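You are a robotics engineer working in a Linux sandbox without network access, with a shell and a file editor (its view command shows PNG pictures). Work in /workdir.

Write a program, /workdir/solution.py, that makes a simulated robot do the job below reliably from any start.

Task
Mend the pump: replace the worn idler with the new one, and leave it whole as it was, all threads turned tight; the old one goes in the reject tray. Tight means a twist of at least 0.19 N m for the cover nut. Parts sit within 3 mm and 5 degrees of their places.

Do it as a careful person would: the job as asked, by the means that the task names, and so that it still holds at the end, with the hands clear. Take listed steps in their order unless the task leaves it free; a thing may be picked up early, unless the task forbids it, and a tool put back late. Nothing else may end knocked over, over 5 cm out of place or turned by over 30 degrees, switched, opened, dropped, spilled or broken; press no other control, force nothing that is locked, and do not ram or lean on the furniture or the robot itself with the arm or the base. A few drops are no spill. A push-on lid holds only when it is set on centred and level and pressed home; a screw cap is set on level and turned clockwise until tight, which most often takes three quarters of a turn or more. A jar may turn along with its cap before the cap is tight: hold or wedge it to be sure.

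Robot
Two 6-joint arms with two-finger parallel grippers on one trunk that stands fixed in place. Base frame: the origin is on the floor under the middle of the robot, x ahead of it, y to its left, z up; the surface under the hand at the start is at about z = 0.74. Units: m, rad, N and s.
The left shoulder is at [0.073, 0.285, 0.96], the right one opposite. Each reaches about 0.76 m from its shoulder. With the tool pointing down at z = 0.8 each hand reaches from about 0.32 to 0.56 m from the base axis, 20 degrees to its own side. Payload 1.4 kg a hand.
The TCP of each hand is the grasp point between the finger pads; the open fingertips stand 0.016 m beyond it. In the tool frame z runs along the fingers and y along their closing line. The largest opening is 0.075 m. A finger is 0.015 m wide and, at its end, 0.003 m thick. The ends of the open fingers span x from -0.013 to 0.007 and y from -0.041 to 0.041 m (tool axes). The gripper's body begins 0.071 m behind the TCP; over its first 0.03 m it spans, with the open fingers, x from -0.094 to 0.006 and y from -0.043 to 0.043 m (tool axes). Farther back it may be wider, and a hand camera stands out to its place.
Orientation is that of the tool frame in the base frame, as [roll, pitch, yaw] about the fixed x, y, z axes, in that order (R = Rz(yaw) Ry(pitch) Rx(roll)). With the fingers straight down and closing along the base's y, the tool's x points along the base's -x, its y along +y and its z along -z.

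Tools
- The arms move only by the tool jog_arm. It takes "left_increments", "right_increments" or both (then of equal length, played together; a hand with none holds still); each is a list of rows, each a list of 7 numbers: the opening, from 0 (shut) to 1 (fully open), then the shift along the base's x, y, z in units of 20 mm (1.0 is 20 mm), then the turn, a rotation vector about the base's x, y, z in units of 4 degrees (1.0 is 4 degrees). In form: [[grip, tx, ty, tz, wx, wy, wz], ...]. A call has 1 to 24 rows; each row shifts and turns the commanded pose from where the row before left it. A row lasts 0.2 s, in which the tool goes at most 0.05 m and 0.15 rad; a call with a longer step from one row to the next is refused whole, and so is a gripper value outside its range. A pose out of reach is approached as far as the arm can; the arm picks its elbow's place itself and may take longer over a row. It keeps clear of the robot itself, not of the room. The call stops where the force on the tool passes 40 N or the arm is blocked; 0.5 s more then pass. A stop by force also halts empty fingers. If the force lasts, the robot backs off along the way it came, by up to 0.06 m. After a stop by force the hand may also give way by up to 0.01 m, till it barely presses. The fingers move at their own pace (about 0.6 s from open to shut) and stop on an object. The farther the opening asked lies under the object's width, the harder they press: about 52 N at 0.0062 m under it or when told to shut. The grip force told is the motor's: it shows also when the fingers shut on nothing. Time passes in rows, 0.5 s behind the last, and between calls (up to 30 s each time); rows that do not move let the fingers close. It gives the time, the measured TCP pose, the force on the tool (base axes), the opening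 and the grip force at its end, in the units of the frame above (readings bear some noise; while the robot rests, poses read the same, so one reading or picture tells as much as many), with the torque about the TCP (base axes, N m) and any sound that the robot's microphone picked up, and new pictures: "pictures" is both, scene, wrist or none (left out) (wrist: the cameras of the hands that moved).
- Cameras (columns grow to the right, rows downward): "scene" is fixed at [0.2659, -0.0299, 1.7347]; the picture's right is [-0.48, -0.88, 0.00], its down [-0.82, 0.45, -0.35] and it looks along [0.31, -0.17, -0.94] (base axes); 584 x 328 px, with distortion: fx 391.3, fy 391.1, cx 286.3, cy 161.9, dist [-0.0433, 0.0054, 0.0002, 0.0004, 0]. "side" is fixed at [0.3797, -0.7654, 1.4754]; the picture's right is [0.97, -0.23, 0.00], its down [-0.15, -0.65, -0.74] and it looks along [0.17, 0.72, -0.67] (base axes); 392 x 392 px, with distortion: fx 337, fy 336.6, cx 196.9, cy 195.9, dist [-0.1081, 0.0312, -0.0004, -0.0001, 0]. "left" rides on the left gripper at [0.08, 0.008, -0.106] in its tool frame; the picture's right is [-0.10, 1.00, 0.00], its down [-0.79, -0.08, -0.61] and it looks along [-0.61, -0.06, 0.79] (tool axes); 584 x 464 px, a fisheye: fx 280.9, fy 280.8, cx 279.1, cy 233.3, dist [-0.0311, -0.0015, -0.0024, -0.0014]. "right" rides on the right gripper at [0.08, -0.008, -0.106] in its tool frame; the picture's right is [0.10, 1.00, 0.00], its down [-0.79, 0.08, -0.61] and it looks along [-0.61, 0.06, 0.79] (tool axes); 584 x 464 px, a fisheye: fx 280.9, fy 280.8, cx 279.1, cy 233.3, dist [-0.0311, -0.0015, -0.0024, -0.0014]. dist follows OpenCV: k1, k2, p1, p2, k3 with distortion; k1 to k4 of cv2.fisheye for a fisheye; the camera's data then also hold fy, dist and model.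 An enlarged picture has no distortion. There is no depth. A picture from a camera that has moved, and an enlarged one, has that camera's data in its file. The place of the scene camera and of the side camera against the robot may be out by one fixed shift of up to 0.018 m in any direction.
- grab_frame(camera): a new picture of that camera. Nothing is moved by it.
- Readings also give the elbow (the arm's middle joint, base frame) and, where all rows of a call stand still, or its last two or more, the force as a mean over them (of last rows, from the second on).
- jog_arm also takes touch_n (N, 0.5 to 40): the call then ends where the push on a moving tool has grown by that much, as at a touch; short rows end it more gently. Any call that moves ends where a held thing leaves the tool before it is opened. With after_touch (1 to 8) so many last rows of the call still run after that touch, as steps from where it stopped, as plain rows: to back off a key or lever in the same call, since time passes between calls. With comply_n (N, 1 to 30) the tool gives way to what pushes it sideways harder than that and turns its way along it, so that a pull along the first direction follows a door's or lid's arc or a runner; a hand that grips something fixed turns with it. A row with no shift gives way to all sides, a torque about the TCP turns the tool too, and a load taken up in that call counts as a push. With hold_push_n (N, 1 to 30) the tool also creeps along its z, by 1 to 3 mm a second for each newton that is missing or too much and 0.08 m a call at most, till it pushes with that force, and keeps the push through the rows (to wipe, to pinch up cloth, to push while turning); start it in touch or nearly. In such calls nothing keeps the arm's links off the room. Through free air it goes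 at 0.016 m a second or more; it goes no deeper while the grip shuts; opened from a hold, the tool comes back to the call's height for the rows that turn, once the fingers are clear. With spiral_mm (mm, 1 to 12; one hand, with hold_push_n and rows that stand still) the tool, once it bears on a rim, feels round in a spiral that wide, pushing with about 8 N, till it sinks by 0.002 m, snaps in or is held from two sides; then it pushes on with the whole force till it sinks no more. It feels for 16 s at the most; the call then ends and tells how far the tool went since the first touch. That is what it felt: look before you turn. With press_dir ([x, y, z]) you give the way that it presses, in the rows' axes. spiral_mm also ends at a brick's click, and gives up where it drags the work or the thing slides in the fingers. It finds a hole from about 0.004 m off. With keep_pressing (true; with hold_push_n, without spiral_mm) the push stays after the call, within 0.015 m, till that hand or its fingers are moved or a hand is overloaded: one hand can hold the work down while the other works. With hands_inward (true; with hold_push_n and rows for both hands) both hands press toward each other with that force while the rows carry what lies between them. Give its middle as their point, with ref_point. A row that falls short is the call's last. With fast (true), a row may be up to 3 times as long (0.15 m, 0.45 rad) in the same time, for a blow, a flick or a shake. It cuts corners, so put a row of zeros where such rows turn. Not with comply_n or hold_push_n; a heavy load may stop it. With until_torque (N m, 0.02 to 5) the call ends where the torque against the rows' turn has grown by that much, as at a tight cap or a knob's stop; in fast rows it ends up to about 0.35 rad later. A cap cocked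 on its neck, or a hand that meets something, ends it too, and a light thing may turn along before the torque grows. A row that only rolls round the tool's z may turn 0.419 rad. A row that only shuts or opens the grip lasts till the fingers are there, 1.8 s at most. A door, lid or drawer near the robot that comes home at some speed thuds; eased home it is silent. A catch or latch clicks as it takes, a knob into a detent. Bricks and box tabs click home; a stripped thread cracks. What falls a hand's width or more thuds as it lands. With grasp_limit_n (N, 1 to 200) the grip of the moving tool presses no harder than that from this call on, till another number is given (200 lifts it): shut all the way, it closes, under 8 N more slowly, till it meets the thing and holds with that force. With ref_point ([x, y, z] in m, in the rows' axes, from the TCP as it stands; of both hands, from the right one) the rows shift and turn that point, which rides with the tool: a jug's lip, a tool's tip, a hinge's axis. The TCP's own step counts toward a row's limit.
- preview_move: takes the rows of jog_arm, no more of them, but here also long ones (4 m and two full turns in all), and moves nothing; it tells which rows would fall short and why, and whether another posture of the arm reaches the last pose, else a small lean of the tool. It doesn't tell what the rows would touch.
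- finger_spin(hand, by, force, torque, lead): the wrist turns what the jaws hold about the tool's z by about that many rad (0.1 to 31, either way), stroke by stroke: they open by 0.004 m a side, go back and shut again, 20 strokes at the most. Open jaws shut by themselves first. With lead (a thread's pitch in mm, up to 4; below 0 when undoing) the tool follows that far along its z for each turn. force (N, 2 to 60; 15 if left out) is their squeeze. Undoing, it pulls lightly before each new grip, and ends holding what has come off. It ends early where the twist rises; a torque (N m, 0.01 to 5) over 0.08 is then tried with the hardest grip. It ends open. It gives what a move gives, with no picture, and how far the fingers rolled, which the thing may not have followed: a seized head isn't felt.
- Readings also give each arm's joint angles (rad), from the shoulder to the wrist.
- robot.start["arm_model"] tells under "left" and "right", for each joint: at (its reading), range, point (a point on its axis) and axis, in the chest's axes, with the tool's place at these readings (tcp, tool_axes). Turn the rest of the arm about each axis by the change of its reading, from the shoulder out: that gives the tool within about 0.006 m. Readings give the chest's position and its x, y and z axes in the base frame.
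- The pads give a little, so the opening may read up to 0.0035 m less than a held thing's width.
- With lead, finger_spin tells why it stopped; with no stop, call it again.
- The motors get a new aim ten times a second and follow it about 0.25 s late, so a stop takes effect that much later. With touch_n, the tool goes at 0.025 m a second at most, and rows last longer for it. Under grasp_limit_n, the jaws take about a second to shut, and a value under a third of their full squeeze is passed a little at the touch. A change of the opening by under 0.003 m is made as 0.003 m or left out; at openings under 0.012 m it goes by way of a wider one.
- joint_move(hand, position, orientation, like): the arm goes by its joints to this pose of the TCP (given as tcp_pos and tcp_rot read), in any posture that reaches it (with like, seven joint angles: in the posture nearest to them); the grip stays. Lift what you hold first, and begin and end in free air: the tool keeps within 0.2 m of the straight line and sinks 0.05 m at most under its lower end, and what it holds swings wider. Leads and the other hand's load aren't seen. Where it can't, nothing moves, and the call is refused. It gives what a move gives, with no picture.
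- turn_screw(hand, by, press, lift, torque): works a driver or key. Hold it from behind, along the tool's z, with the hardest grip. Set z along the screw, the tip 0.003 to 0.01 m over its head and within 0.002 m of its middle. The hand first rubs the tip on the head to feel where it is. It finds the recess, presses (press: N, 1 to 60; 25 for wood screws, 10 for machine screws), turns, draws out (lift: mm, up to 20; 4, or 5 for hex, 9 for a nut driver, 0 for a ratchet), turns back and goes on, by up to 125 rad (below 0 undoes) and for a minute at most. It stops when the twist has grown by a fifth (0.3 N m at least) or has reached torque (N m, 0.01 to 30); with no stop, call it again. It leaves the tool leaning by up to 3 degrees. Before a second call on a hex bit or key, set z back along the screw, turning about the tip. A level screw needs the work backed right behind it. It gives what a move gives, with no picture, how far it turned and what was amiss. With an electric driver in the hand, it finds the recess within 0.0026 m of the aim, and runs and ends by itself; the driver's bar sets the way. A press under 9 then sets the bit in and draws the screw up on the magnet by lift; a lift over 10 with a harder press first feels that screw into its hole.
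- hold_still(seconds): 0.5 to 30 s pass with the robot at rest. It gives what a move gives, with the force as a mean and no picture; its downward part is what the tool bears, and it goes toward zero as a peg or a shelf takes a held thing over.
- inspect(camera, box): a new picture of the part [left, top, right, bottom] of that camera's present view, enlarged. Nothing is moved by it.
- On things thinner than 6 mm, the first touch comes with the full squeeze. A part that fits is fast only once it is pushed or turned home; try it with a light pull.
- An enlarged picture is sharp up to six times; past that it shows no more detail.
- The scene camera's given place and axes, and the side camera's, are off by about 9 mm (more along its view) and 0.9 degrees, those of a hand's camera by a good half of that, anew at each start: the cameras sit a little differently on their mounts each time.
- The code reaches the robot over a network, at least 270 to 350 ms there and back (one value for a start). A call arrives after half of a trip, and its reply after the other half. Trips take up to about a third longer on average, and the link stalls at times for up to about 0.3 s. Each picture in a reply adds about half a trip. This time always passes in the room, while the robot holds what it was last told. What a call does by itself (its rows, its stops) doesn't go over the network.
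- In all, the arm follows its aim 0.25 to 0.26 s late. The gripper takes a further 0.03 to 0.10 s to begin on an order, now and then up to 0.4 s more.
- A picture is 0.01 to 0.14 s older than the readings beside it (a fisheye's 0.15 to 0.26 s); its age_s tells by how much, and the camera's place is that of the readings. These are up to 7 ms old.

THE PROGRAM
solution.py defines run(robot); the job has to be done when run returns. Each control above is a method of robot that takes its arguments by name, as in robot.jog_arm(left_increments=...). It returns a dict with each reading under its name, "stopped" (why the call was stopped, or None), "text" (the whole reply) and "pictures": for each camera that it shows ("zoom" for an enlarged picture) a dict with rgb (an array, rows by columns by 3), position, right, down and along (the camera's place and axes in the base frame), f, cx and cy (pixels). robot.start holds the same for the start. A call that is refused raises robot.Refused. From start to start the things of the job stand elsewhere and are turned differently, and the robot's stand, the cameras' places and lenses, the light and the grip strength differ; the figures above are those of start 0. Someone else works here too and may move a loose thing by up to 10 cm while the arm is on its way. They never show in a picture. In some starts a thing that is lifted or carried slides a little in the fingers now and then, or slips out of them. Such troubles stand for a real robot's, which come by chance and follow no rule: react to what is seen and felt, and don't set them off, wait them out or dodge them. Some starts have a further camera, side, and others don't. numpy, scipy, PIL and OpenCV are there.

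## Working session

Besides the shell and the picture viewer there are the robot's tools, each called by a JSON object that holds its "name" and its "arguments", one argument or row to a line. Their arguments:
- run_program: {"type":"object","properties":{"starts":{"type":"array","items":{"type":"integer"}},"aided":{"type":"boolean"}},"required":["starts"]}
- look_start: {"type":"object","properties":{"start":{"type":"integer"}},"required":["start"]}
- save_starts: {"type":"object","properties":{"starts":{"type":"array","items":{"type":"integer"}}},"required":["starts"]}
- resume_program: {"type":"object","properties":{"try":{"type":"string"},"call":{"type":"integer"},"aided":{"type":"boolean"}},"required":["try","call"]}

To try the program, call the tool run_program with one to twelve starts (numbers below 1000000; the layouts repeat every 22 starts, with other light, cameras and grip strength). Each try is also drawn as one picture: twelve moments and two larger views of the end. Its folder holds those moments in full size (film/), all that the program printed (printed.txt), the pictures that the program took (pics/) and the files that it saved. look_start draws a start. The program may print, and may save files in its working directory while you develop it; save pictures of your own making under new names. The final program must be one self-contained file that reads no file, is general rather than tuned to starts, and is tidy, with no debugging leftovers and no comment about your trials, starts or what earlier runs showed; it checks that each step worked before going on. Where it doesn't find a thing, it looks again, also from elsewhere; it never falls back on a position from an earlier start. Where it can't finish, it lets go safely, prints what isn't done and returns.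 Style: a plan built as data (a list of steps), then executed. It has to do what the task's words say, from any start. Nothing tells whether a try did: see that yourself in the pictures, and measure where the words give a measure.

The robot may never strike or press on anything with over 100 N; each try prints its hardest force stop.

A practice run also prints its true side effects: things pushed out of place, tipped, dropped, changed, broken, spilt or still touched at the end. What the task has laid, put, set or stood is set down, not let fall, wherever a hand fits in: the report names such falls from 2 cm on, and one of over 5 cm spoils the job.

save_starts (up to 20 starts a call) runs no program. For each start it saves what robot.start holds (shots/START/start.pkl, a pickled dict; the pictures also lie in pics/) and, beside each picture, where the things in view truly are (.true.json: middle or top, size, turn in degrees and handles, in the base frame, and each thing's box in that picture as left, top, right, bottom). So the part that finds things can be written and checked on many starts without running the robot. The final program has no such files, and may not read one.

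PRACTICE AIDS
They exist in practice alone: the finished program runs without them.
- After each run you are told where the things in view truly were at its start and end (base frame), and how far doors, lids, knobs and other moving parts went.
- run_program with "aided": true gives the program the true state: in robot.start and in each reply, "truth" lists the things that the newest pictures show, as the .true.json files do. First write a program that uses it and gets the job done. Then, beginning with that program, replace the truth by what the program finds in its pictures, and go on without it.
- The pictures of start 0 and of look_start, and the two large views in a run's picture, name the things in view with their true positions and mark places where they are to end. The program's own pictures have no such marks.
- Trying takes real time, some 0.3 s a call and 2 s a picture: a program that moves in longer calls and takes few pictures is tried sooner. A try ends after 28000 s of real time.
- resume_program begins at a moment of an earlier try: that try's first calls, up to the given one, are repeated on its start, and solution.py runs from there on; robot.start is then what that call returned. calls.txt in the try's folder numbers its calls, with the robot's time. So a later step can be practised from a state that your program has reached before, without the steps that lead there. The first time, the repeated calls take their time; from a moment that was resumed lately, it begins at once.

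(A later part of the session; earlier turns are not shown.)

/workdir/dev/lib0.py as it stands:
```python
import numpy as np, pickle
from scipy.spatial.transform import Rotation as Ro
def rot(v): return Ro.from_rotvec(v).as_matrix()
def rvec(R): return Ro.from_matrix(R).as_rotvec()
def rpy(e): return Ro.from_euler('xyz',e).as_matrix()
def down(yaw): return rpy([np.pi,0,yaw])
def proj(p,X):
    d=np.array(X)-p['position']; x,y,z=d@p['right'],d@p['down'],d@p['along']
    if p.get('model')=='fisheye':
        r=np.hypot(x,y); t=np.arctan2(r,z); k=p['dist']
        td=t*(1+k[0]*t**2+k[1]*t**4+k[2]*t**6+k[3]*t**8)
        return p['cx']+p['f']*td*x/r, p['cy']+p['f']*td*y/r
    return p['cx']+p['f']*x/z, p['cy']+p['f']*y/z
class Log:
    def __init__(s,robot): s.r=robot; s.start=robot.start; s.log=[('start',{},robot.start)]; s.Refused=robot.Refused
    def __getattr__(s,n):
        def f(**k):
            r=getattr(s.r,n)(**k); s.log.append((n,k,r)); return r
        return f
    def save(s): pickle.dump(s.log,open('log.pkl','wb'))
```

```bash
cd /workdir && cat src/d_arm.py dev/harness.py dev/x0.py dev/e3.py dev/build.py
```

```text
# ---------------------------------------------------------------- the working arm

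JOINTS = [0, 1, 3, 4, 5, 6]
FULL_OPENING = 0.075
WIND_UP = np.array([0.011, 0, 0, 0, -0.025, 0.025])
ROW_SHIFT, ROW_TURN = 0.02, 4 * DEG
MOUNT = pose(Rotation.from_euler("xyz", [-37.77, 0, 84.45], degrees=True).as_matrix(), [0.0788, -0.0082, -0.1052])


def read_pose(reply, side):
    return pose(Rotation.from_euler("xyz", reply[side + "_tcp_rot"]).as_matrix(), reply[side + "_tcp_pos"])


def rows_for(step, opening, pace, turn=0.12):
    """Rows of jog_arm that make a step at up to `pace` metres and `turn` radians a row."""
    n = max(1, int(np.ceil(max(norm(step[:3]) / pace, norm(step[3:]) / turn))))
    grip = float(np.clip(opening / FULL_OPENING, 0, 1))
    return [[grip, *map(float, step[:3] / n / ROW_SHIFT), *map(float, step[3:] / n / ROW_TURN)]] * n


class Chain:
    """The right arm's kinematics in the base frame."""

    def __init__(self, start):
        model = start["arm_model"]["right"]
        chest = pose(np.array(start["chest axes"]).T, start["chest position"])
        self.zero, self.limits = np.array(model["at"])[JOINTS], np.array(model["range"])[JOINTS]
        self.points = apply(chest, np.array(model["point"])[JOINTS])
        axes = np.array(model["axis"])[JOINTS] @ chest[:3, :3].T
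        self.axes = axes / norm(axes, axis=1, keepdims=True)
        self.tool = chest @ pose(Rotation.from_matrix(np.array(model["tool_axes"]).T).as_matrix(), model["tcp"])

    def forward(self, angles):
        """The tool's pose and its Jacobian."""
        frame, points, axes = np.eye(4), [], []
        for point, axis, turn in zip(self.points, self.axes, rot(self.axes * (angles - self.zero)[:, None])):
            points.append(apply(frame, point))
            axes.append(frame[:3, :3] @ axis)
            frame = frame @ pose(turn, point - turn @ point)
        frame = frame @ self.tool
        return frame, np.vstack([np.cross(axes, frame[:3, 3] - np.array(points)).T, np.array(axes).T])

    def inverse(self, target, angles):
        """The joint angles that put the tool at a pose, or None."""
        for _ in range(30):
            frame, jacobian = self.forward(angles)
            error = gap(frame, target)
            if norm(error) < 2e-5:
                return angles
            step = np.linalg.solve(jacobian.T @ jacobian + 1e-5 * np.eye(6), jacobian.T @ error)
            angles = angles + step * min(1, 0.5 / norm(step))
        return None


class Arm:
    """The right arm, moved in the pump's frame.

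    Its joints are not quite where they are read and its camera is not quite where it is said to be. Each sighting
    of the pump improves an estimate of these errors, and what is left over corrects the moves that follow."""

    SPREAD = np.r_[np.array([0.5, 0.7, 0.7, 3, 3, 3]) * DEG, 0.05, 0.05, 0.02, 0.3]

    def __init__(self, robot):
        self.robot, self.chain = robot, Chain(robot.start)
        self.lens = View(robot.start["pictures"]["right"])
        self.mount = MOUNT
        self.opening = FULL_OPENING
        self.errors, self.first_guess = np.zeros(10), np.eye(4)
        self.sightings, self.leftover = [], np.eye(4)
        self.note(robot.start)

    def note(self, reply):
        self.reply, self.read = reply, read_pose(reply, "right")
        self.angles = np.array(reply["right_joint angles"])[JOINTS]
        self.width = reply["right_gripper_width"]
        return reply

    def pump(self, errors=None):
        """The pump's pose in the base frame."""
        errors = self.errors if errors is None else errors
        return moved(self.first_guess, np.r_[errors[6:9], 0, 0, errors[9]])

    def model(self, read, angles, errors):
        bent = self.chain.forward(angles + errors[:6])[0] @ inv(self.chain.forward(angles)[0])
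        return inv(self.pump(errors)) @ bent @ read

    @property
    def tool(self):
        """The tool's true pose in the pump's frame."""
        return self.leftover @ self.model(self.read, self.angles, self.errors)

    @property
    def camera(self):
        return self.tool @ self.mount

    def sighted(self, tool):
        """Takes in the tool's pose as a picture of the pump shows it."""
        self.sightings = [s for s in self.sightings if abs(s[1] - self.angles).max() > 0.08]
        self.sightings.append((self.read, self.angles, tool))
        noise = np.repeat([1 * MM, 0.25 * DEG], 3)

        def misfit(errors):
            return np.concatenate([gap(self.model(read, angles, errors), seen) / noise
                                   for read, angles, seen in self.sightings[-8:]] + [errors / self.SPREAD])

        for _ in range(2):
            now = misfit(self.errors)
            jacobian = np.stack([(misfit(self.errors + 1e-5 * e) - now) / 1e-5 for e in np.eye(10)], 1)
            self.errors = self.errors - np.linalg.lstsq(jacobian, now, rcond=None)[0]
        self.leftover = tool @ inv(self.model(self.read, self.angles, self.errors))

    def joints_for(self, tool):
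        """The joint readings at which the tool truly has a pose, or None."""
        target = self.pump() @ inv(self.leftover) @ tool
        out = target[:2, 3] - self.chain.points[0, :2]
        heading = np.arctan2(out[1], out[0])
        roll = wrap(np.pi + heading - np.arctan2(target[1, 0], target[0, 0]))
        angles = self.chain.inverse(target, np.array([heading, 0.7, 1.3, 1.1, 1.57, roll]))
        return None if angles is None else angles - self.errors[:6]

    def room(self, tool):
        """How far, in radians, the joints stay from their ends and the elbow from straight at a pose."""
        angles = self.joints_for(tool)
        if angles is None:
            return -1.0
        return min((angles - self.chain.limits[:, 0]).min(), (self.chain.limits[:, 1] - angles).min(), angles[2] - 0.3)

    def reading_for(self, tool):
        angles = self.joints_for(tool)
        if angles is None:
            raise Trouble("a pose is out of reach")
        return moved(self.chain.forward(angles)[0], gap(self.chain.forward(self.angles)[0], self.read))

    def play(self, rows, **options):
        for first in range(0, len(rows), 24):
            self.note(self.robot.jog_arm(right_increments=rows[first:first + 24], **options))
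            if self.reply["stopped"]:
                break
        return self.reply["stopped"]

    def rows(self, tools, pace):
        rows, last = [], self.read
        for tool in tools:
            target = self.reading_for(tool)
            rows += rows_for(gap(last, target), self.opening, pace)
            last = target
        return rows

    def go(self, *tools, pace=0.025, **options):
        return self.play(self.rows(tools, pace), **options)

    def settle(self, tool, rise=8 * MM):
        """Comes down on a pose, always from the same side, so that the joints' lag and play are always the same."""
        target, above = self.reading_for(tool), self.joints_for(moved(tool, np.r_[0, 0, rise, 0, 0, 0]))
        if above is None:
            raise Trouble("a pose is out of reach")
        offset = gap(self.chain.forward(self.angles)[0], self.read)
        path = [self.read] + [moved(self.chain.forward(above + side * WIND_UP)[0], offset) for side in (1, 0)] + [target]
        rows = [row for a, b, pace in zip(path, path[1:], (0.015, 0.004, 0.003))
                for row in rows_for(gap(a, b), self.opening, pace)]
        return self.play(rows + rows_for(np.zeros(6), self.opening, 1))

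    def grip(self, opening, **options):
        self.opening = opening
        self.play(rows_for(np.zeros(6), opening, 1) * 2, **options)

    def look(self, points):
        """An enlarged picture from the hand of some points, given in the camera's frame."""
        pixels = self.lens.pixels(points)
        low, high = pixels.min(0), pixels.max(0)
        half = float(np.clip((high - low).max() / 2 + 6, 44, 170))
        middle = np.clip((low + high) / 2, half, self.lens.size - half)
        box = [int(v) for v in (*(middle - half), *(middle + half))]
        view = View(self.robot.inspect(camera="right", box=box)["pictures"]["zoom"])
        self.read = view.camera @ inv(MOUNT)
        return view

    def fingers(self):
        return Fingers(self.width), inv(self.mount)

    def calibrate(self):
        """Finds the camera's place on the hand from the outline of the open fingers."""
        fingers = Fingers(self.width)
        body, frame = [(fingers, np.eye(4))], inv(MOUNT)
        view = self.look(apply(frame, fingers.points))
        sight = frame[:3, 3] / norm(frame[:3, 3])
        frames = [moved(frame, np.r_[sight * d * MM, 0, 0, 0]) for d in range(-18, 19, 3)]
        start = pose(frame[:3, :3], sweep(view, body, [], frames, 50)[0][:3, 3])
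        match = refine(view, body, [], start, [0.01] * 3 + [0.1 * DEG] * 3)
        self.mount = inv(match.frame)
        return match.support > 0.75


import pickle,traceback,time,os
np.set_printoptions(precision=2,suppress=True,linewidth=200)
class Log:
    def __init__(s,robot,start=None): s.r=robot; s.start=start or robot.start; s.log=[('start',{},s.start)]; s.Refused=robot.Refused; s.notes=[]
    def __getattr__(s,n):
        def f(**k):
            r=getattr(s.r,n)(**k); s.log.append((n,k,r)); return r
        return f
    def save(s):
        pickle.dump(s.log,open('log.pkl','wb')); pickle.dump(s.notes,open('notes.pkl','wb'))
def fmt(T): return f"{T[:3,3]*1000} r{rvec(T)/DEG}"
def fg(g): return f"{g[:3]*1000} r{g[3:]/DEG}"
def short(r): return f"t{r.get('time_s')} F{r.get('right_force')} M{r.get('right_moment')} w{r.get('right_gripper_width')} g{r.get('right_gripper_force')} stop:{r['stopped']} "+' | '.join(l for l in r['text'].split('\n') if not l.startswith(('time_s','left_','right_','chest','right joints allow')))
def tool_at(x,y,z,yaw=0,lean=0): return at(x,y,z,yaw)@pose(rot([np.pi,0,0])@rot([0,lean,0]))
def corners(shape,frame): return apply(frame,shape.points)
def run(robot):
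    st=robot.start
    if 'right' not in st['pictures'] or st['time_s']>0:
        o=pickle.load(open(f'/workdir/shots/{START}/start.pkl','rb'));st={**o,**st,'pictures':o['pictures'],'arm_model':o['arm_model']}
    robot=Log(robot,st)
    try: main(robot)
    except Exception: traceback.print_exc(file=__import__('sys').stdout)
    robot.save()
def grasp(x,y,z,yaw=0,lean=10): return tool_at(x,y,z,yaw*DEG,-lean*DEG)
class X:
    def __init__(s,robot,c,on):
        s.robot=robot;s.arm=arm=Arm(robot);arm.first_guess=pose(rot([0,0,-np.pi/2]),[c[0],c[1],.74]);s.on=on;s.held=None
        arm.grip(.075);print('calib',arm.calibrate(),fg(gap(MOUNT,arm.mount)))
        arm.go(grasp(0,-70,170,-90));s.see(True)
        arm.go(grasp(30,0,140,0));s.see(True);print(arm.errors[:6]/DEG,arm.errors[6:]*1000)
    def note(s,tag,C): s.robot.notes.append((len(s.robot.log)-1,tag,dict((k,v[1]) for k,v in s.on.items()),C,s.arm.mount,s.arm.width,s.held and s.held[1]))
    def see(s,first=False,tag='',skip=()):
        arm=s.arm;C=inv(arm.camera);s.v=v=arm.look(apply(C,np.vstack([BASE.points,[[-.018,0,.1]]])));C=inv(arm.camera);pred=arm.tool
        sk=('driver','idler')+skip
        B=[b for k,b in s.on.items() if k not in sk];O=[arm.fingers()]+[(b[0],C@b[1]) for k,b in s.on.items() if k in sk]+([(s.held[0],inv(arm.mount)@s.held[1])] if s.held else [])
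        if first: C=sweep(v,B,[],[pose(rot([0,0,a*DEG]))@C for a in(-6,-3,0,3,6)],130)[0]
        m=refine(v,B,O,C,[.02]*3+[.1]*3);arm.sighted(inv(m.frame)@inv(arm.mount));s.note(tag,m.frame)
        s.info=f'{len(s.robot.log)-1} sup {m.support:.2f} pred {fg(gap(pred,arm.tool))}'
    def servo(s,t,skip=()):
        for i in range(4):
            s.arm.settle(t);s.see(skip=skip)
            g=gap(s.arm.tool,t);print('   err',fg(g),s.info)
            if norm(g[:2])<.6*MM and abs(g[2])<1*MM: break
    def zoom(s,tag,place,r):
        s.v=s.arm.look(apply(inv(s.arm.camera)@place,np.array([[-r,-r,0],[r,r,0],[r,-r,.02],[-r,r,.02]])));s.note(tag,inv(s.arm.camera))
    def survey(s,tag,zs=(-18,18,58),z=45):
        for x,y,h,yaw in[(0,-30,140,-90),(-20,0,130,-150),(20,-10,130,-40),(30,0,125,0)]:
            s.arm.go(grasp(x,y,h,yaw,0));s.see(tag=tag)
            for x in zs: s.zoom(tag+'z',at(x,0,z),.025)
    def park(s,name,x,y,opening,yaw=0):
        arm=s.arm;t=at(x,y,0,yaw)@inv(s.held[1]);up=t.copy();up[2,3]=arm.tool[2,3]
        arm.go(up);arm.go(at(0,0,10)@t)
        arm.go(at(0,0,-10)@t,pace=.002,touch_n=4);print('down',short(arm.reply)[:100],fg(gap(t,arm.tool)))
        arm.grip(opening);arm.go(at(0,0,40)@t);s.held=None
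        s.zoom('park'+name,at(x,y,0),.07 if name=='cover' else .025);arm.go(up)
START=0
def main(robot):
    s=X(robot,[.47,-.2],{'base':(BASE,at()),'driver':(DRIVER,at(-18,0,24)),'cover':(COVER,at(0,0,42)),'n1':(NUT,at(58,0,56)),'n2':(NUT,at(-58,0,56))});arm=s.arm
    for name,x,px,pull in(('n1',58,-50,0),('n2',-58,0,4)):
        arm.opening=.04;y0,y1=-105,25;h=56
        arm.go(grasp(x,0,125,y0));s.servo(grasp(x,0,100,y0));s.servo(grasp(x,0,80,y0))
        for k in range(17):
            arm.grip(0,grasp_limit_n=35);a=short(arm.reply)
            t=arm.tool;turn=[at(x,0,1.25*d/360+pull*min(1,d/30),d*DEG)@at(-x,0,0)@t for d in np.linspace(0,y1-y0,21)[1:]]
            arm.go(*turn);b=short(arm.reply)
            s.see(skip=(name,),tag='stroke')
            m=refine(s.v,[(NUT,np.eye(4))],[arm.fingers()],inv(arm.camera)@s.on[name][1],[.001,.001,.01,.05,.05,1e-4],reaches=(10,6,4,3,2,1.5,1.2))
            P=arm.camera@m.frame;h=P[2,3]*1000;s.on[name]=(NUT,at(x,0,h))
            print(k,a,'\n   ',b,'\n    nut',fmt(P),round(m.support,2),'in hand',(inv(arm.tool)@P)[:3,3]*1000,'turned',round(wrap(yaw_of(arm.tool)-yaw_of(t))/DEG),s.info)
            if h>66 or k==16: break
            arm.grip(.04)
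            arm.go(*[grasp(x,0,h+24,d) for d in np.linspace(y1,y0,20)])
        s.held=(NUT,inv(arm.tool)@P);del s.on[name]
        arm.go(at(0,0,12)@arm.tool,pace=.002,touch_n=10);print('lift',short(arm.reply));s.zoom('handnut',arm.tool@s.held[1],.02)
        if arm.reply['stopped']: return
        arm.go(at(0,0,40)@arm.tool)
        s.park(name,px,-110,.04,yaw_of(arm.tool@s.held[1])-60*DEG)
    s.survey('nonuts',(-58,58),55)
    s.servo(grasp(0,0,110,0,0));arm.grip(.075);s.servo(grasp(0,0,85,0,0));s.servo(grasp(0,0,60,0,0))
    arm.grip(0,grasp_limit_n=200);print(short(arm.reply));s.see();s.held=(COVER,inv(arm.tool)@s.on.pop('cover')[1])
    for k in range(7):
        arm.go(at(0,0,10)@arm.tool,pace=.003,touch_n=25);print('lift',short(arm.reply),fmt(arm.tool))
    s.see(tag='handcover');print(s.info)
    s.park('cover',130,0,.075,-90*DEG)
    s.on['idler']=(IDLER,at(18,0,24))
    s.survey('open',(-40,0,40),40)
import sys,glob
src=''.join(open(f).read() for f in sorted(glob.glob('/workdir/src/*.py')))
open('/workdir/dev/core.py','w').write(src)
if len(sys.argv)>1:
    src+='\n'+open('/workdir/dev/harness.py').read()+'\n'+''.join(open('/workdir/dev/'+a).read() for a in sys.argv[1:])
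open('/workdir/solution.py','w').write(src.rstrip()+'\n')
```

```bash
cd /workdir && cut -c1-260 runs/009_start0/printed.txt | sed -n 40,150p; cat dev/show.py dev/mosaic.py dev/ba.py; python3 -c "
import pickle
n=pickle.load(open('runs/009_start0/notes.pkl','rb'))
print([(a[0],a[1]) for a in n if a[1] not in ('','stroke')])"
```

```text
10 t231.1 F[-2.1, -0.5, 0.5] M[-0.03, -0.05, 0.02] w0.025 g30.6 stop:None  
    t236.0 F[2.9, -2.3, 1.9] M[0.08, -0.13, -0.03] w0.025 g30.6 stop:None  
    nut [58.31  0.13 60.92] r[ 0.2  -0.54 -0.  ] 0.95 in hand [ 0.88 -0.1  23.64] turned 129 74 sup 0.93 pred [ 0.22 -0.25 -0.29] r[-0.04  0.05  0.06]
11 t244.7 F[-0.2, -0.8, -0.5] M[-0.01, 0.01, 0.06] w0.025 g30.8 stop:None  
    t249.6 F[-1.3, -2.6, -0.1] M[0.13, -0.25, -0.05] w0.025 g31.3 stop:None  
    nut [58.41  0.17 61.44] r[ 0.16 -0.63 -0.  ] 0.95 in hand [-1.16 -0.13 23.65] turned 128 79 sup 0.93 pred [-0.08  0.06 -0.06] r[0.   0.01 0.02]
12 t258.0 F[-1.4, -0.5, -0.8] M[0.04, -0.01, -0.02] w0.025 g31.2 stop:None  
    t262.9 F[-4.3, -3.6, 0.1] M[0.14, -0.27, -0.04] w0.025 g30.7 stop:None  
    nut [58.23  0.19 61.82] r[ 0.34 -0.38 -0.  ] 0.9 in hand [ 1.06 -0.24 25.04] turned 128 84 sup 0.93 pred [0.03 0.07 0.11] r[ 0.06 -0.05 -0.05]
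13 t271.6 F[2.4, 0.2, 2.6] M[-0.05, 0.09, 0.09] w0.025 g31.6 stop:None  
    t276.4 F[0.4, -2.1, 4.4] M[0.11, -0.12, -0.04] w0.025 g31.1 stop:None  
    nut [58.59  0.22 62.5 ] r[ 0.14 -0.77 -0.  ] 0.9 in hand [-0.16 -0.16 23.72] turned 128 89 sup 0.93 pred [ 0.15 -0.21  0.06] r[-0.05  0.04  0.04]
14 t285.1 F[1.6, -1.1, 1.8] M[0.0, 0.03, 0.01] w0.025 g31.1 stop:None  
    t289.9 F[-2.9, -0.2, -0.6] M[-0.05, -0.04, -0.03] w0.025 g30.8 stop:None  
    nut [59.53  0.53 65.75] r[-0.52  5.91 -0.  ] 0.24 in hand [ 4.98  4.22 19.55] turned 129 94 sup 0.91 pred [-1.97  0.27 -0.  ] r[0.09 0.13 0.22]
15 t299.1 F[-0.2, 0.3, -0.1] M[0.03, -0.02, 0.05] w0.0 g33.5 stop:None  
    t303.9 F[1.7, 0.8, -0.9] M[0.02, 0.01, -0.06] w0.0 g33.6 stop:None  
    nut [57.89  0.01 63.98] r[ 0.58 -1.93  0.01] 0.3 in hand [ 4.13 -3.79 21.95] turned 129 99 sup 0.90 pred [-0.29 -0.3  -0.62] r[-0.06  0.01  0.02]
16 t313.4 F[-1.1, 0.1, -0.5] M[0.03, -0.04, 0.0] w0.0 g29.3 stop:None  
    t318.2 F[2.2, 0.8, -0.5] M[0.03, -0.02, -0.02] w0.0 g28.9 stop:None  
    nut [57.81  0.48 65.54] r[0.43 2.13 0.01] 0.19 in hand [ 4.75 -1.69 22.99] turned 129 104 sup 0.90 pred [0.92 0.21 0.17] r[-0.04 -0.03 -0.11]
lift t320.9 F[0.1, 0.0, -1.1] M[-0.02, 0.0, -0.02] w0.0 g29.1 stop:None 
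down t330.2 F[-1.6, -0.4, 1.1] M[0.0, -0.01, 0.03] w0.0 g28.7 stop:stopped in row 12 (right hand): the fo [-1.4   2.07 -6.24] r[ 0.43  0.33 -1.31]
   err [ 1.74  5.04 -0.9 ] r[ 0.82 -0.06  1.67] 117 sup 0.90 pred [-3.1  -2.81  0.07] r[ 0.1  -0.03  0.52]
   err [0.63 0.28 0.09] r[-0.29  0.04  0.27] 119 sup 0.90 pred [ 0.12 -0.02  0.07] r[-0.06 -0.05  0.  ]
   err [-1.96 -0.96 -0.7 ] r[-0.02  0.02  0.25] 121 sup 0.93 pred [ 1.76  0.63 -0.34] r[ 0.03  0.03 -0.22]
   err [1.35 0.72 1.08] r[-0.07 -0.19 -0.38] 123 sup 0.91 pred [-1.32 -0.48 -0.07] r[-0.02 -0.04  0.18]
   err [-0.07  0.86 -1.32] r[0.2  0.06 0.01] 125 sup 0.91 pred [-0.36 -0.35  0.31] r[-0.    0.03  0.07]
   err [ 0.28 -0.18 -0.94] r[-0.16 -0.25  0.29] 127 sup 0.90 pred [0.01 0.19 0.23] r[ 0.03  0.02 -0.01]
0 t358.4 F[0.6, 0.6, 2.9] M[0.2, -0.03, 0.01] w0.0246 g31.2 stop:None  
    t363.2 F[-3.5, 0.2, -2.7] M[-0.09, 0.14, -0.02] w0.0246 g30.7 stop:None  
    nut [-58.13   0.24  56.25] r[1.1 0.  0. ] 0.84 in hand [ 4.69 -0.53 23.97] turned 129 130 sup 0.89 pred [ 0.4   2.35 -0.66] r[-0.15  0.2  -0.32]
1 t372.0 F[-4.0, -2.1, -0.4] M[0.05, -0.08, -0.02] w0.025 g30.7 stop:None  
    t376.8 F[-0.1, -0.2, -0.3] M[0.15, -0.21, -0.07] w0.025 g30.0 stop:None  
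    nut [-57.87   0.15  56.82] r[ 0.87 -0.56 -0.  ] 0.87 in hand [ 0.93 -0.27 22.23] turned 129 135 sup 0.89 pred [ 2.2   0.94 -0.78] r[ 0.03 -0.18 -0.21]
2 t385.7 F[-0.8, -0.5, 1.0] M[-0.08, 0.01, 0.06] w0.025 g30.5 stop:None  
    t390.5 F[2.6, 0.4, -2.6] M[0.04, -0.23, -0.05] w0.025 g31.3 stop:None  
    nut [-57.9    0.14  57.19] r[ 0.97 -0.45 -0.  ] 0.82 in hand [ 0.68 -0.38 26.27] turned 129 140 sup 0.91 pred [ 1.5   0.28 -0.25] r[-0.04 -0.17 -0.18]
3 t399.4 F[3.3, 1.4, 4.3] M[-0.13, 0.08, 0.07] w0.025 g30.6 stop:None  
    t404.3 F[-4.1, -3.5, -8.0] M[0.0, -0.24, -0.03] w0.025 g30.9 stop:None  
    nut [-58.22   0.08  57.67] r[ 0.6   0.09 -0.  ] 0.9 in hand [-0.45 -0.54 28.77] turned 128 145 sup 0.91 pred [ 0.84 -0.2   0.75] r[ 0.01  0.01 -0.  ]
4 t413.2 F[-0.2, -1.1, 1.5] M[0.05, -0.02, 0.05] w0.0246 g30.5 stop:None  
    t418.0 F[-1.0, -1.4, -0.7] M[0.02, -0.21, -0.05] w0.0246 g30.2 stop:None  
    nut [-57.76   0.12  58.2 ] r[ 0.74 -0.56 -0.  ] 0.78 in hand [ 2.66 -0.24 27.56] turned 128 150 sup 0.91 pred [-0.25 -0.15  0.11] r[ 0.01 -0.09  0.04]
5 t426.7 F[-3.5, -1.8, -0.6] M[-0.03, -0.02, 0.0] w0.025 g30.9 stop:None  
    t431.5 F[-2.1, -3.8, -1.5] M[0.05, -0.27, -0.05] w0.025 g30.7 stop:None  
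    nut [-57.88   0.15  58.57] r[ 0.88 -0.67 -0.  ] 0.77 in hand [ 1.11 -0.4  27.25] turned 128 155 sup 0.91 pred [ 0.25  0.29 -0.34] r[ 0.01 -0.07 -0.03]
6 t440.2 F[-1.0, -1.5, 0.0] M[-0.05, -0.05, 0.0] w0.025 g31.3 stop:None  
    t445.1 F[0.6, -1.6, -5.0] M[0.0, -0.29, -0.06] w0.025 g30.5 stop:None  
    nut [-57.77   0.15  59.08] r[ 0.64 -0.69 -0.  ] 0.76 in hand [ 2.06 -0.46 26.51] turned 128 160 sup 0.90 pred [ 0.28 -0.31 -0.21] r[-0.06  0.01 -0.02]
7 t453.7 F[-1.8, -1.9, -0.5] M[-0.01, 0.03, 0.02] w0.025 g30.2 stop:None  
    t458.6 F[-1.9, -1.9, -4.7] M[-0.01, -0.22, -0.04] w0.025 g30.0 stop:None  
    nut [-57.87   0.16  59.47] r[ 0.69 -0.68 -0.  ] 0.72 in hand [ 1.35 -0.24 27.15] turned 128 165 sup 0.90 pred [-0.53 -0.36 -0.14] r[-0.01 -0.02  0.06]
8 t467.3 F[2.4, 1.0, 2.9] M[0.0, -0.01, 0.01] w0.025 g31.3 stop:None  
    t472.1 F[1.9, -0.4, -0.9] M[-0.03, -0.11, -0.05] w0.025 g30.1 stop:None  
    nut [-57.78   0.12  59.97] r[ 0.84 -0.76 -0.  ] 0.85 in hand [ 4.96 -0.12 29.  ] turned 128 170 sup 0.92 pred [-0.01  0.69  0.57] r[ 0.09  0.01 -0.02]
9 t480.8 F[0.8, -0.4, 0.9] M[-0.04, 0.04, 0.01] w0.025 g30.9 stop:None  
    t485.6 F[-3.7, -2.8, -6.6] M[0.02, -0.22, -0.06] w0.025 g31.0 stop:None  
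    nut [-57.77   0.24  60.55] r[ 0.94 -0.34  0.  ] 0.84 in hand [ 0.97 -0.42 25.92] turned 128 175 sup 0.91 pred [-0.12 -0.14  0.21] r[-0.    0.07 -0.07]
10 t494.7 F[1.4, -0.5, 3.7] M[-0.05, 0.02, 0.0] w0.025 g31.2 stop:None  
    t499.7 F[0.7, -1.6, -0.6] M[0.01, -0.16, -0.07] w0.025 g29.8 stop:None  
    nut [-57.88   0.21  60.89] r[ 0.82 -0.35 -0.  ] 0.81 in hand [ 3.35 -0.22 28.65] turned 129 180 sup 0.91 pred [-0.14 -0.14  0.17] r[ 0.01 -0.01  0.2 ]
11 t508.4 F[-5.0, -1.7, -0.8] M[0.06, -0.14, 0.02] w0.0246 g29.8 stop:None  
    t513.3 F[-3.4, -4.1, -4.9] M[0.01, -0.28, -0.04] w0.0246 g30.8 stop:None  
    nut [-57.77   0.19  61.39] r[ 0.81 -0.45  0.  ] 0.82 in hand [ 1.61 -0.41 26.28] turned 128 185 sup 0.89 pred [ 0.32  0.04 -0.45] r[-0.03  0.05 -0.09]
12 t522.0 F[1.0, -0.5, 1.0] M[0.01, -0.01, -0.01] w0.025 g31.0 stop:None  
    t526.8 F[-2.9, -1.9, -3.6] M[0.0, -0.2, -0.03] w0.025 g30.8 stop:None  
    nut [-58.05   0.23  61.61] r[ 1.04 -0.19  0.  ] 0.81 in hand [ 1.46 -0.48 26.66] turned 128 190 sup 0.90 pred [-0.33 -0.08 -0.11] r[ 0.01 -0.05  0.02]
13 t535.9 F[-2.3, -0.7, -0.4] M[0.0, 0.0, 0.07] w0.025 g30.9 stop:None  
    t540.7 F[-1.0, -2.6, -4.0] M[-0.01, -0.22, -0.03] w0.0246 g30.1 stop:None  
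    nut [-57.67   0.35  62.59] r[ 0.98 -0.3   0.  ] 0.84 in hand [ 1.74 -0.41 28.18] turned 128 195 sup 0.92 pred [ 0.23  0.04 -0.09] r[-0.02 -0.01 -0.04]
14 t549.4 F[-1.8, -1.8, 0.3] M[-0.05, -0.03, 0.02] w0.0246 g30.8 stop:None  
    t554.2 F[2.6, -0.2, 0.0] M[-0.08, -0.05, -0.01] w0.0246 g30.5 stop:None  
    nut [-57.9    0.27  62.88] r[-0.02 -2.18  0.  ] 0.85 in hand [ 2.97  0.02 28.13] turned 128 200 sup 0.90 pred [-0.2   0.17  0.33] r[0.02 0.03 0.04]
15 t562.9 F[1.2, 0.0, 3.7] M[0.01, 0.01, 0.03] w0.025 g31.2 stop:None  
    t568.0 F[0.6, 0.6, 0.8] M[0.02, 0.04, -0.01] w0.0 g0.7 stop:stopped in row 19 (right hand): the held thing left the tool; the commanded pose is now the measured one stopped in row 19 (right hand): the held thing left the tool; the commanded pose is now the
    nut [-56.11   0.7   63.88] r[0.26 5.19 0.  ] 0.82 in hand [21.55 -0.68 25.31] turned 120 205 sup 0.49 pred [ 0.99 -0.4   3.08] r[ 0.47  2.04 -0.15]
16 t577.1 F[-4.3, -2.7, 0.2] M[0.05, -0.05, -0.01] w0.025 g30.8 stop:None  
    t582.0 F[1.2, 1.0, -1.2] M[-0.02, -0.02, -0.05] w0.025 g29.9 stop:None  
    nut [-58.12   0.4   61.48] r[-0.68  0.43  0.  ] 0.38 in hand [ 2.43  6.16 25.57] turned 129 210 sup 0.89 pred [-1.58  0.83 -3.25] r[-0.43 -1.99  0.17]
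lift t584.6 F[3.2, 1.1, -1.6] M[0.01, 0.0, -0.01] w0.025 g30.7 stop:None 
down t594.1 F[1.1, 1.3, 2.8] M[0.0, -0.01, 0.01] w0.025 g29.8 stop:stopped in row 12 (right hand): the fo [-0.73  2.23 -3.95] r[ 0.63  0.24 -0.43]
   err [ 4.38 -1.55 -3.01] r[-0.45 -0.84 -1.9 ] 238 sup 0.94 pred [-1.98 -0.25  0.63] r[0.09 0.1  0.4 ]
   err [0.74 0.01 0.71] r[-0.15 -0.07 -0.29] 240 sup 0.94 pred [-0.26 -0.12  0.25] r[0.03 0.04 0.07]
   err [0.14 0.5  0.67] r[-0.03 -0.12  0.34] 242 sup 0.95 pred [-0.2   0.03 -0.09] r[0.01 0.03 0.03]
   err [-0.26 -0.21  0.78] r[-0.12  0.05  0.15] 245 sup 0.93 pred [0.83 0.22 0.03] r[ 0.08 -0.06 -0.14]
   err [ 1.19 -0.14 -0.75] r[ 0.12  0.03 -0.17] 247 sup 0.89 pred [-0.98  0.1   0.03] r[-0.01  0.03  0.07]
   err [-0.47 -0.55  1.01] r[-0.   -0.15 -0.15] 249 sup 0.88 pred [ 0.18 -0.14 -0.13] r[-0.04  0.   -0.  ]
   err [-0.26 -0.06 -0.8 ] r[ 0.05 -0.16 -0.  ] 251 sup 0.88 pred [ 0.05 -0.1   0.  ] r[0.01 0.01 0.02]
t641.9 F[-3.3, -1.7, 2.8] M[0.2, 0.16, -0.03] w0.0573 g51.9 stop:None 
lift t644.1 F[-0.1, -0.6, -4.7] M[-0.01, -0.03, -0.03] w0.0573 g51.9 stop:None  [ 0.16 -0.73 64.17] r[179.68   0.06  -0.27]
lift t645.8 F[0.6, -0.5, -4.1] M[0.02, -0.03, -0.03] w0.0573 g52.2 stop:None  [ 0.47 -0.36 74.15] r[-179.81   -0.23    0.5 ]
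lift t647.4 F[0.3, -0.2, -4.3] M[0.0, 0.01, -0.05] w0.0573 g51.4 stop:None  [ 0.96 -0.17 83.91] r[-179.93   -0.23    0.49]
lift t649.0 F[2.1, 0.8, -4.1] M[0.03, -0.04, -0.04] w0.0573 g52.1 stop:None  [ 0.85  0.14 93.96] r[-179.81   -0.23    0.5 ]
lift t650.7 F[0.5, -0.1, -4.2] M[0.02, -0.03, 0.01] w0.0573 g51.9 stop:None  [  1.32  -0.02 103.68] r[179.85   0.06  -0.29]
lift t652.3 F[0.4, 1.1, -4.1] M[0.03, 0.0, -0.03] w0.0573 g51.9 stop:None  [  1.51  -0.42 113.84] r[179.85   0.06  -0.29]
lift t653.9 F[0.1, 0.8, -5.6] M[0.04, -0.02, -0.05] w0.0573 g51.9 stop:None  [  1.29   0.4  125.1 ] r[179.91   0.06  -0.3 ]
261 sup 0.72 pred [ -0.6  -11.12   1.01] r[5.23 0.1  0.06]
down t661.8 F[2.3, 0.2, 1.8] M[-0.03, -0.36, 0.04] w0.0573 g52.0 stop:stopped in row 4 (right hand): the  [ 0.6  -3.41  7.58] r[-0.51 -0.21 -0.92]
import sys
from mosaic import *
run=sys.argv[1];L=pickle.load(open(f'/workdir/runs/{run}/log.pkl','rb'))
ids=[int(a) for a in sys.argv[4:]]
mosaic([list(L[i][2]['pictures'].values())[0]['rgb'] for i in ids],'/workdir/dev/m1.png',int(sys.argv[2]),int(sys.argv[3]),ids)
import sys,pickle,numpy as np,cv2
def mosaic(ims,fn,cols=3,size=None,labels=None):
    if size: ims=[cv2.resize(i,None,fx=size/max(i.shape[:2]),fy=size/max(i.shape[:2]),interpolation=cv2.INTER_AREA) for i in ims]
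    h=max(i.shape[0] for i in ims); w=max(i.shape[1] for i in ims)
    rows=(len(ims)+cols-1)//cols
    W=np.zeros((rows*h,cols*w,3),np.uint8)
    for k,i in enumerate(ims):
        y,x=k//cols*h,k%cols*w
        W[y:y+i.shape[0],x:x+i.shape[1]]=i
        if labels is not None: cv2.putText(W,str(labels[k]),(x+4,y+16),0,0.5,(0,255,255),1)
    cv2.imwrite(fn,W[...,::-1])
from fit0 import *
from mosaic import *
m=1e-3
def poly(V,z,n):
    V=np.array(V,float);P=[];T=[]
    for k,(a,b) in enumerate(zip(V,np.roll(V,-1,0))):
        nn=n if np.isscalar(n) else n[k%len(n)]
        s=(np.arange(nn)+1)/(nn+1);P.append(a+s[:,None]*(b-a));T.append(np.tile((b-a)/np.linalg.norm(b-a),(nn,1)))
    P=np.vstack(P);T=np.vstack(T);return np.c_[P,np.full(len(P),z)],np.c_[T,np.zeros(len(P))]
def hexa(cx,cy,r,z):
    a=np.radians(30+60*np.arange(6));return poly(np.c_[cx+r*np.cos(a),cy+r*np.sin(a)],z,3)
def cat(E): return np.vstack([e[0] for e in E])*m,np.vstack([e[1] for e in E])
def bundle(model,par,free,views,iters=8,sigs=(4,3,2,2,1.5,1.5,1.2,1.2)):
    """views: list of dict(p,C,mask); model(par,view)->P,T,S"""
    for it,sig in enumerate(sigs):
        n=len(free);H=np.eye(n)*.3;b=np.zeros(n);st=[]
        for v in views:
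            P,T,S=model(par,v)
            C,ok,off,g=fit(v['p'],v['C'],P,T,S,v['mask'],((1 if sig<3 else 1.5,sig),));v['C']=C;v['ok']=ok;v['P']=P
            p=v['p'];u,nn=normals(p,C,P[ok],T[ok]);off,g=search(prep(p['rgb'],.9),u,nn,int(2.5*sig+2),sig)
            J=np.stack([((pix(p,ap(step(C,e*1e-5),P[ok]))-u)*nn).sum(1)/1e-5 for e in np.eye(6)],1)
            K=np.stack([((pix(p,ap(C,model({**par,k:par[k]+.01},v)[0][ok]))-u)*nn).sum(1)/.01 for k in free],1)
            w=g/(g+8)/(1+(off/(.4*sig))**2)
            A=np.linalg.inv(J.T@(J*w[:,None]));B=J.T@(K*w[:,None])
            H+=K.T@(K*w[:,None])-B.T@A@B;b+=K.T@(w*off)-B.T@A@(J.T@(w*off));st.append((A,B));v['off']=off;v['g']=g
        d=np.linalg.solve(H,b)
        for k,x in zip(free,d): par[k]+=x
        for v,(A,B) in zip(views,st): v['C']=step(v['C'],-A@B@d)
    sd=np.sqrt(np.diag(np.linalg.inv(H)))
    print(' '.join(f'{k}={par[k]:.2f}({s:.2f})' for k,s in zip(free,sd)))
    print('med',[round(float(np.median(abs(v['off']))),2) for v in views])
[(106, 'handnut'), (113, 'parkn1'), (212, 'handnut'), (219, 'parkn2'), (222, 'nonuts'), (223, 'nonutsz'), (224, 'nonutsz'), (226, 'nonuts'), (227, 'nonutsz'), (228, 'nonutsz'), (230, 'nonuts'), (231, 'nonutsz'), (232, 'nonutsz'), (234, 'nonuts'), (235, 'nonutsz'), (236, 'nonutsz'), (261, 'handcover'), (267, 'parkcover'), (270, 'open'), (271, 'openz'), (272, 'openz'), (273, 'openz'), (275, 'open'), (276, 'openz'), (277, 'openz'), (278, 'openz'), (280, 'open'), (281, 'openz'), (282, 'openz'), (283, 'openz'), (285, 'open'), (286, 'openz'), (287, 'openz'), (288, 'openz')]
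```

```bash
cd /workdir && cat dev/fit0.py; ls runs/009_start0 runs/009_start0/pics | head -50; nproc; free -g
```

```text
import numpy as np, cv2, pickle
from lib0 import *
# pump frame: x from driving gear to idler, z up from the table. units m
def rrect(cx,cy,hx,hy,r,z,n=None,step=0.0015):
    """points, tangents"""
    a,b=hx-r,hy-r
    n=n or 64
    P=[];T=[]
    na,nb,nr=n
    for q,(sx,sy) in enumerate([(1,1),(-1,1),(-1,-1),(1,-1)]):
        t=(q+(np.arange(nr)+.5)/nr)*np.pi/2
        P.append(np.c_[sx*a+r*np.cos(t),sy*b+r*np.sin(t)]);T.append(np.c_[-np.sin(t),np.cos(t)])
        if q%2==0 and na:
            s=((np.arange(na)+.5)/na*2-1)*a; P.append(np.c_[s,np.full(na,sy*hy)]);T.append(np.tile([-sy,0],(na,1)))
        if q%2==1 and nb:
            s=((np.arange(nb)+.5)/nb*2-1)*b; P.append(np.c_[np.full(nb,sx*hx),s]);T.append(np.tile([0,sx],(nb,1)))
    P=np.vstack(P)+[cx,cy];T=np.vstack(T)
    return np.c_[P,np.full(len(P),z)],np.c_[T,np.zeros(len(P))]
def circ(cx,cy,r,z,n=12): return rrect(cx,cy,r,r,r,z,(0,0,n))
def hidden(P,eye,solids):
    d=eye-P; d/=np.linalg.norm(d,axis=1)[:,None]
    ts=np.r_[0.6,1.2,2,3,4.5,np.arange(6,110,2.5)]*1e-3
    Q=P[:,None]+d[:,None]*ts[:,None]
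    h=np.zeros(len(P),bool)
    for cx,cy,hx,hy,r,z0,z1 in solids:
        m=(Q[...,2]>z0+2e-4)&(Q[...,2]<z1-2e-4)
        dx=np.maximum(abs(Q[...,0]-cx)-hx+r,0);dy=np.maximum(abs(Q[...,1]-cy)-hy+r,0)
        h|=(m&(np.hypot(dx,dy)<r-2e-4)).any(1)
    return h
def camT(p):
    T=np.eye(4);T[:3,:3]=np.c_[p['right'],p['down'],p['along']];T[:3,3]=p['position']
    U,_,V=np.linalg.svd(T[:3,:3]);T[:3,:3]=U@V
    return T
def pose(R,t):
    T=np.eye(4);T[:3,:3]=R;T[:3,3]=t;return T
inv=np.linalg.inv
def ap(T,P): return P@T[:3,:3].T+T[:3,3]
def pix(p,Pc): return Pc[:,:2]/Pc[:,2:]*p['f']+[p['cx'],p['cy']]
def normals(p,C,P,T):
    u=pix(p,ap(C,P));t=pix(p,ap(C,P+T*1e-4))-u;t/=np.linalg.norm(t,axis=1)[:,None]
    return u,np.c_[t[:,1],-t[:,0]]
def prep(rgb,s):
    return cv2.GaussianBlur(np.sqrt(rgb.astype(np.float32)+10)*16,(0,0),s)
def fingermask(rgb):
    g=cv2.GaussianBlur(rgb,(0,0),1.5).astype(int)
    m=((g.max(2)<75)&(g.max(2)-g.min(2)<24)).astype(np.uint8)
    m=cv2.morphologyEx(m,cv2.MORPH_OPEN,np.ones((7,7)))
    n,l,st,_=cv2.connectedComponentsWithStats(m)
    m=np.isin(l,[i for i in range(1,n) if st[i,4]>1500]).astype(np.uint8)
    return cv2.dilate(m,np.ones((15,15)))>0
def search(img,u,n,R,sig):
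    s=np.arange(-R,R+.01,.5,dtype=np.float32)
    X=(u[:,None]+n[:,None]*s[:,None]).astype(np.float32)
    pr=cv2.remap(img,X[...,0],X[...,1],cv2.INTER_CUBIC,borderMode=cv2.BORDER_REPLICATE)
    g=np.linalg.norm(pr[:,2:]-pr[:,:-2],axis=2);s=s[1:-1]
    pk=(g[:,1:-1]>=g[:,2:])&(g[:,1:-1]>g[:,:-2])
    sc=np.where(pk,np.sqrt(g[:,1:-1])*np.exp(-.5*(s[1:-1]/sig)**2),0)
    k=sc.argmax(1)+1;i=np.arange(len(u))
    a,b,c=g[i,k-1],g[i,k],g[i,k+1]
    off=s[k]+.25*(a-c)/np.minimum(a-2*b+c,-1e-6)
    return off,np.where(sc.max(1)>0,b,0)
def visible(p,C,P,solids,mask):
    u=pix(p,ap(C,P));h,w=mask.shape
    ok=(u[:,0]>3)&(u[:,0]<w-4)&(u[:,1]>3)&(u[:,1]<h-4)
    ok[ok]=~mask[u[ok,1].astype(int),u[ok,0].astype(int)]
    ok[ok]=~hidden(P[ok],inv(C)[:3,3],solids)
    return ok
def coarse(p,C,P,T,solids,mask,R=90):
    img=prep(p['rgb'],2.5);gx=cv2.Sobel(img,-1,1,0)/8;gy=cv2.Sobel(img,-1,0,1)/8
    best=(-1,)
    ok=~hidden(P,inv(C)[:3,3],solids);P,T=P[ok],T[ok]
    k=3;gx=gx[::k,::k];gy=gy[::k,::k];mag=np.sqrt((gx**2+gy**2).sum(2))+3
    F=[np.pad(np.linalg.norm(gx*np.cos(a)+gy*np.sin(a),axis=2)**2/mag**2-np.linalg.norm(-gx*np.sin(a)+gy*np.cos(a),axis=2)**2/mag**2,200) for a in np.arange(12)*np.pi/12]
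    r=R//k
    for roll in np.radians([-6,-3,0,3,6]):
      for sc in (.95,.975,1,1.025,1.05):
        C2=C@pose(rot([0,0,roll]),[0,0,0]);C2[:3,3]*=sc
        u,n=normals(p,C2,P,T);b=np.round(np.arctan2(n[:,1],n[:,0])/np.pi*12).astype(int)%12
        S=np.zeros((2*r+1,2*r+1),np.float32)
        for (x,y),bb in zip(np.round(u/k).astype(int)+200,b):
            if r<=x<F[0].shape[1]-r-1 and r<=y<F[0].shape[0]-r-1: S+=F[bb][y-r:y+r+1,x-r:x+r+1]
        if S.max()>best[0]: best=(S.max(),C2,(np.array(np.unravel_index(S.argmax(),S.shape))[::-1]-r)*k)
    _,C2,d=best
    c=ap(C2,P.mean(0)[None])[0];u=pix(p,c[None])[0]+d
    b=np.r_[(u-[p['cx'],p['cy']])/p['f'],1];a=c/np.linalg.norm(c);b/=np.linalg.norm(b)
    return pose(rot(np.cross(a,b)),[0,0,0])@C2
def step(C,x): return C@pose(rot(x[:3]),x[3:])
def fit(p,C,P,T,solids,mask,sched=((2,8),(2,6),(1.5,4),(1.5,3),(1,2),(1,1.5),(1,1.5))):
    for s,sig in sched:
        img=prep(p['rgb'],s);ok=visible(p,C,P,solids,mask)
        for _ in range(3):
            u,n=normals(p,C,P[ok],T[ok]);off,g=search(img,u,n,int(2.5*sig+2),sig)
            J=np.stack([((pix(p,ap(step(C,e*1e-5),P[ok]))-u)*n).sum(1)/1e-5 for e in np.eye(6)],1)
            w0=g/(g+8);x=np.zeros(6)
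            for _ in range(4):
                w=w0/(1+((off-J@x)/(.4*sig))**2)
                x=np.linalg.solve(J.T@(J*w[:,None]),J.T@(w*off))
            C=step(C,x)
    return C,ok,off,g
def draw(p,C,P,ok,k=2):
    im=cv2.resize(p['rgb'],None,fx=k,fy=k,interpolation=cv2.INTER_CUBIC)
    for x,y in (pix(p,ap(C,P[ok]))+.5)*k-.5: cv2.circle(im,(int(x*16),int(y*16)),16,(255,0,255),-1,cv2.LINE_AA,4)
    return im
def rectify(p,C,z,x0,x1,y0,y1,res):
    X,Y=np.meshgrid(np.arange(x0,x1,res),np.arange(y1,y0,-res))
    u=pix(p,ap(C,np.c_[X.ravel(),Y.ravel(),np.full(X.size,z)])).reshape(*X.shape,2).astype(np.float32)
    return cv2.remap(p['rgb'],u[...,0],u[...,1],cv2.INTER_CUBIC)
runs/009_start0:
calls.txt
film
film.png
log.pkl
notes.pkl
pics
printed.txt
solution.py

runs/009_start0/pics:
062_zoom.json
062_zoom.png
065_zoom.json
065_zoom.png
068_zoom.json
068_zoom.png
072_zoom.json
072_zoom.png
074_zoom.json
074_zoom.png
077_zoom.json
077_zoom.png
079_zoom.json
079_zoom.png
082_zoom.json
082_zoom.png
084_zoom.json
084_zoom.png
087_zoom.json
087_zoom.png
091_zoom.json
091_zoom.png
098_zoom.json
098_zoom.png
105_zoom.json
105_zoom.png
111_zoom.json
111_zoom.png
117_zoom.json
117_zoom.png
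124_zoom.json
124_zoom.png
130_zoom.json
130_zoom.png
136_zoom.json
136_zoom.png
142_zoom.json
142_zoom.png
148_zoom.json
2
               total        used        free      shared  buff/cache   available
Mem:               3           0           3           0           0           3
Swap:              0           0           0
```

```bash
cd /workdir/dev && python3 show.py 009_start0 4 450 270 271 272 273 275 276 277 278 280 281 282 283 285 286 287 288 && cp m1.png m2.png && python3 show.py 009_start0 4 450 222 223 224 226 227 228 231 232 235 236 261 267 212 219 205 200
```

```text
(no output)
```

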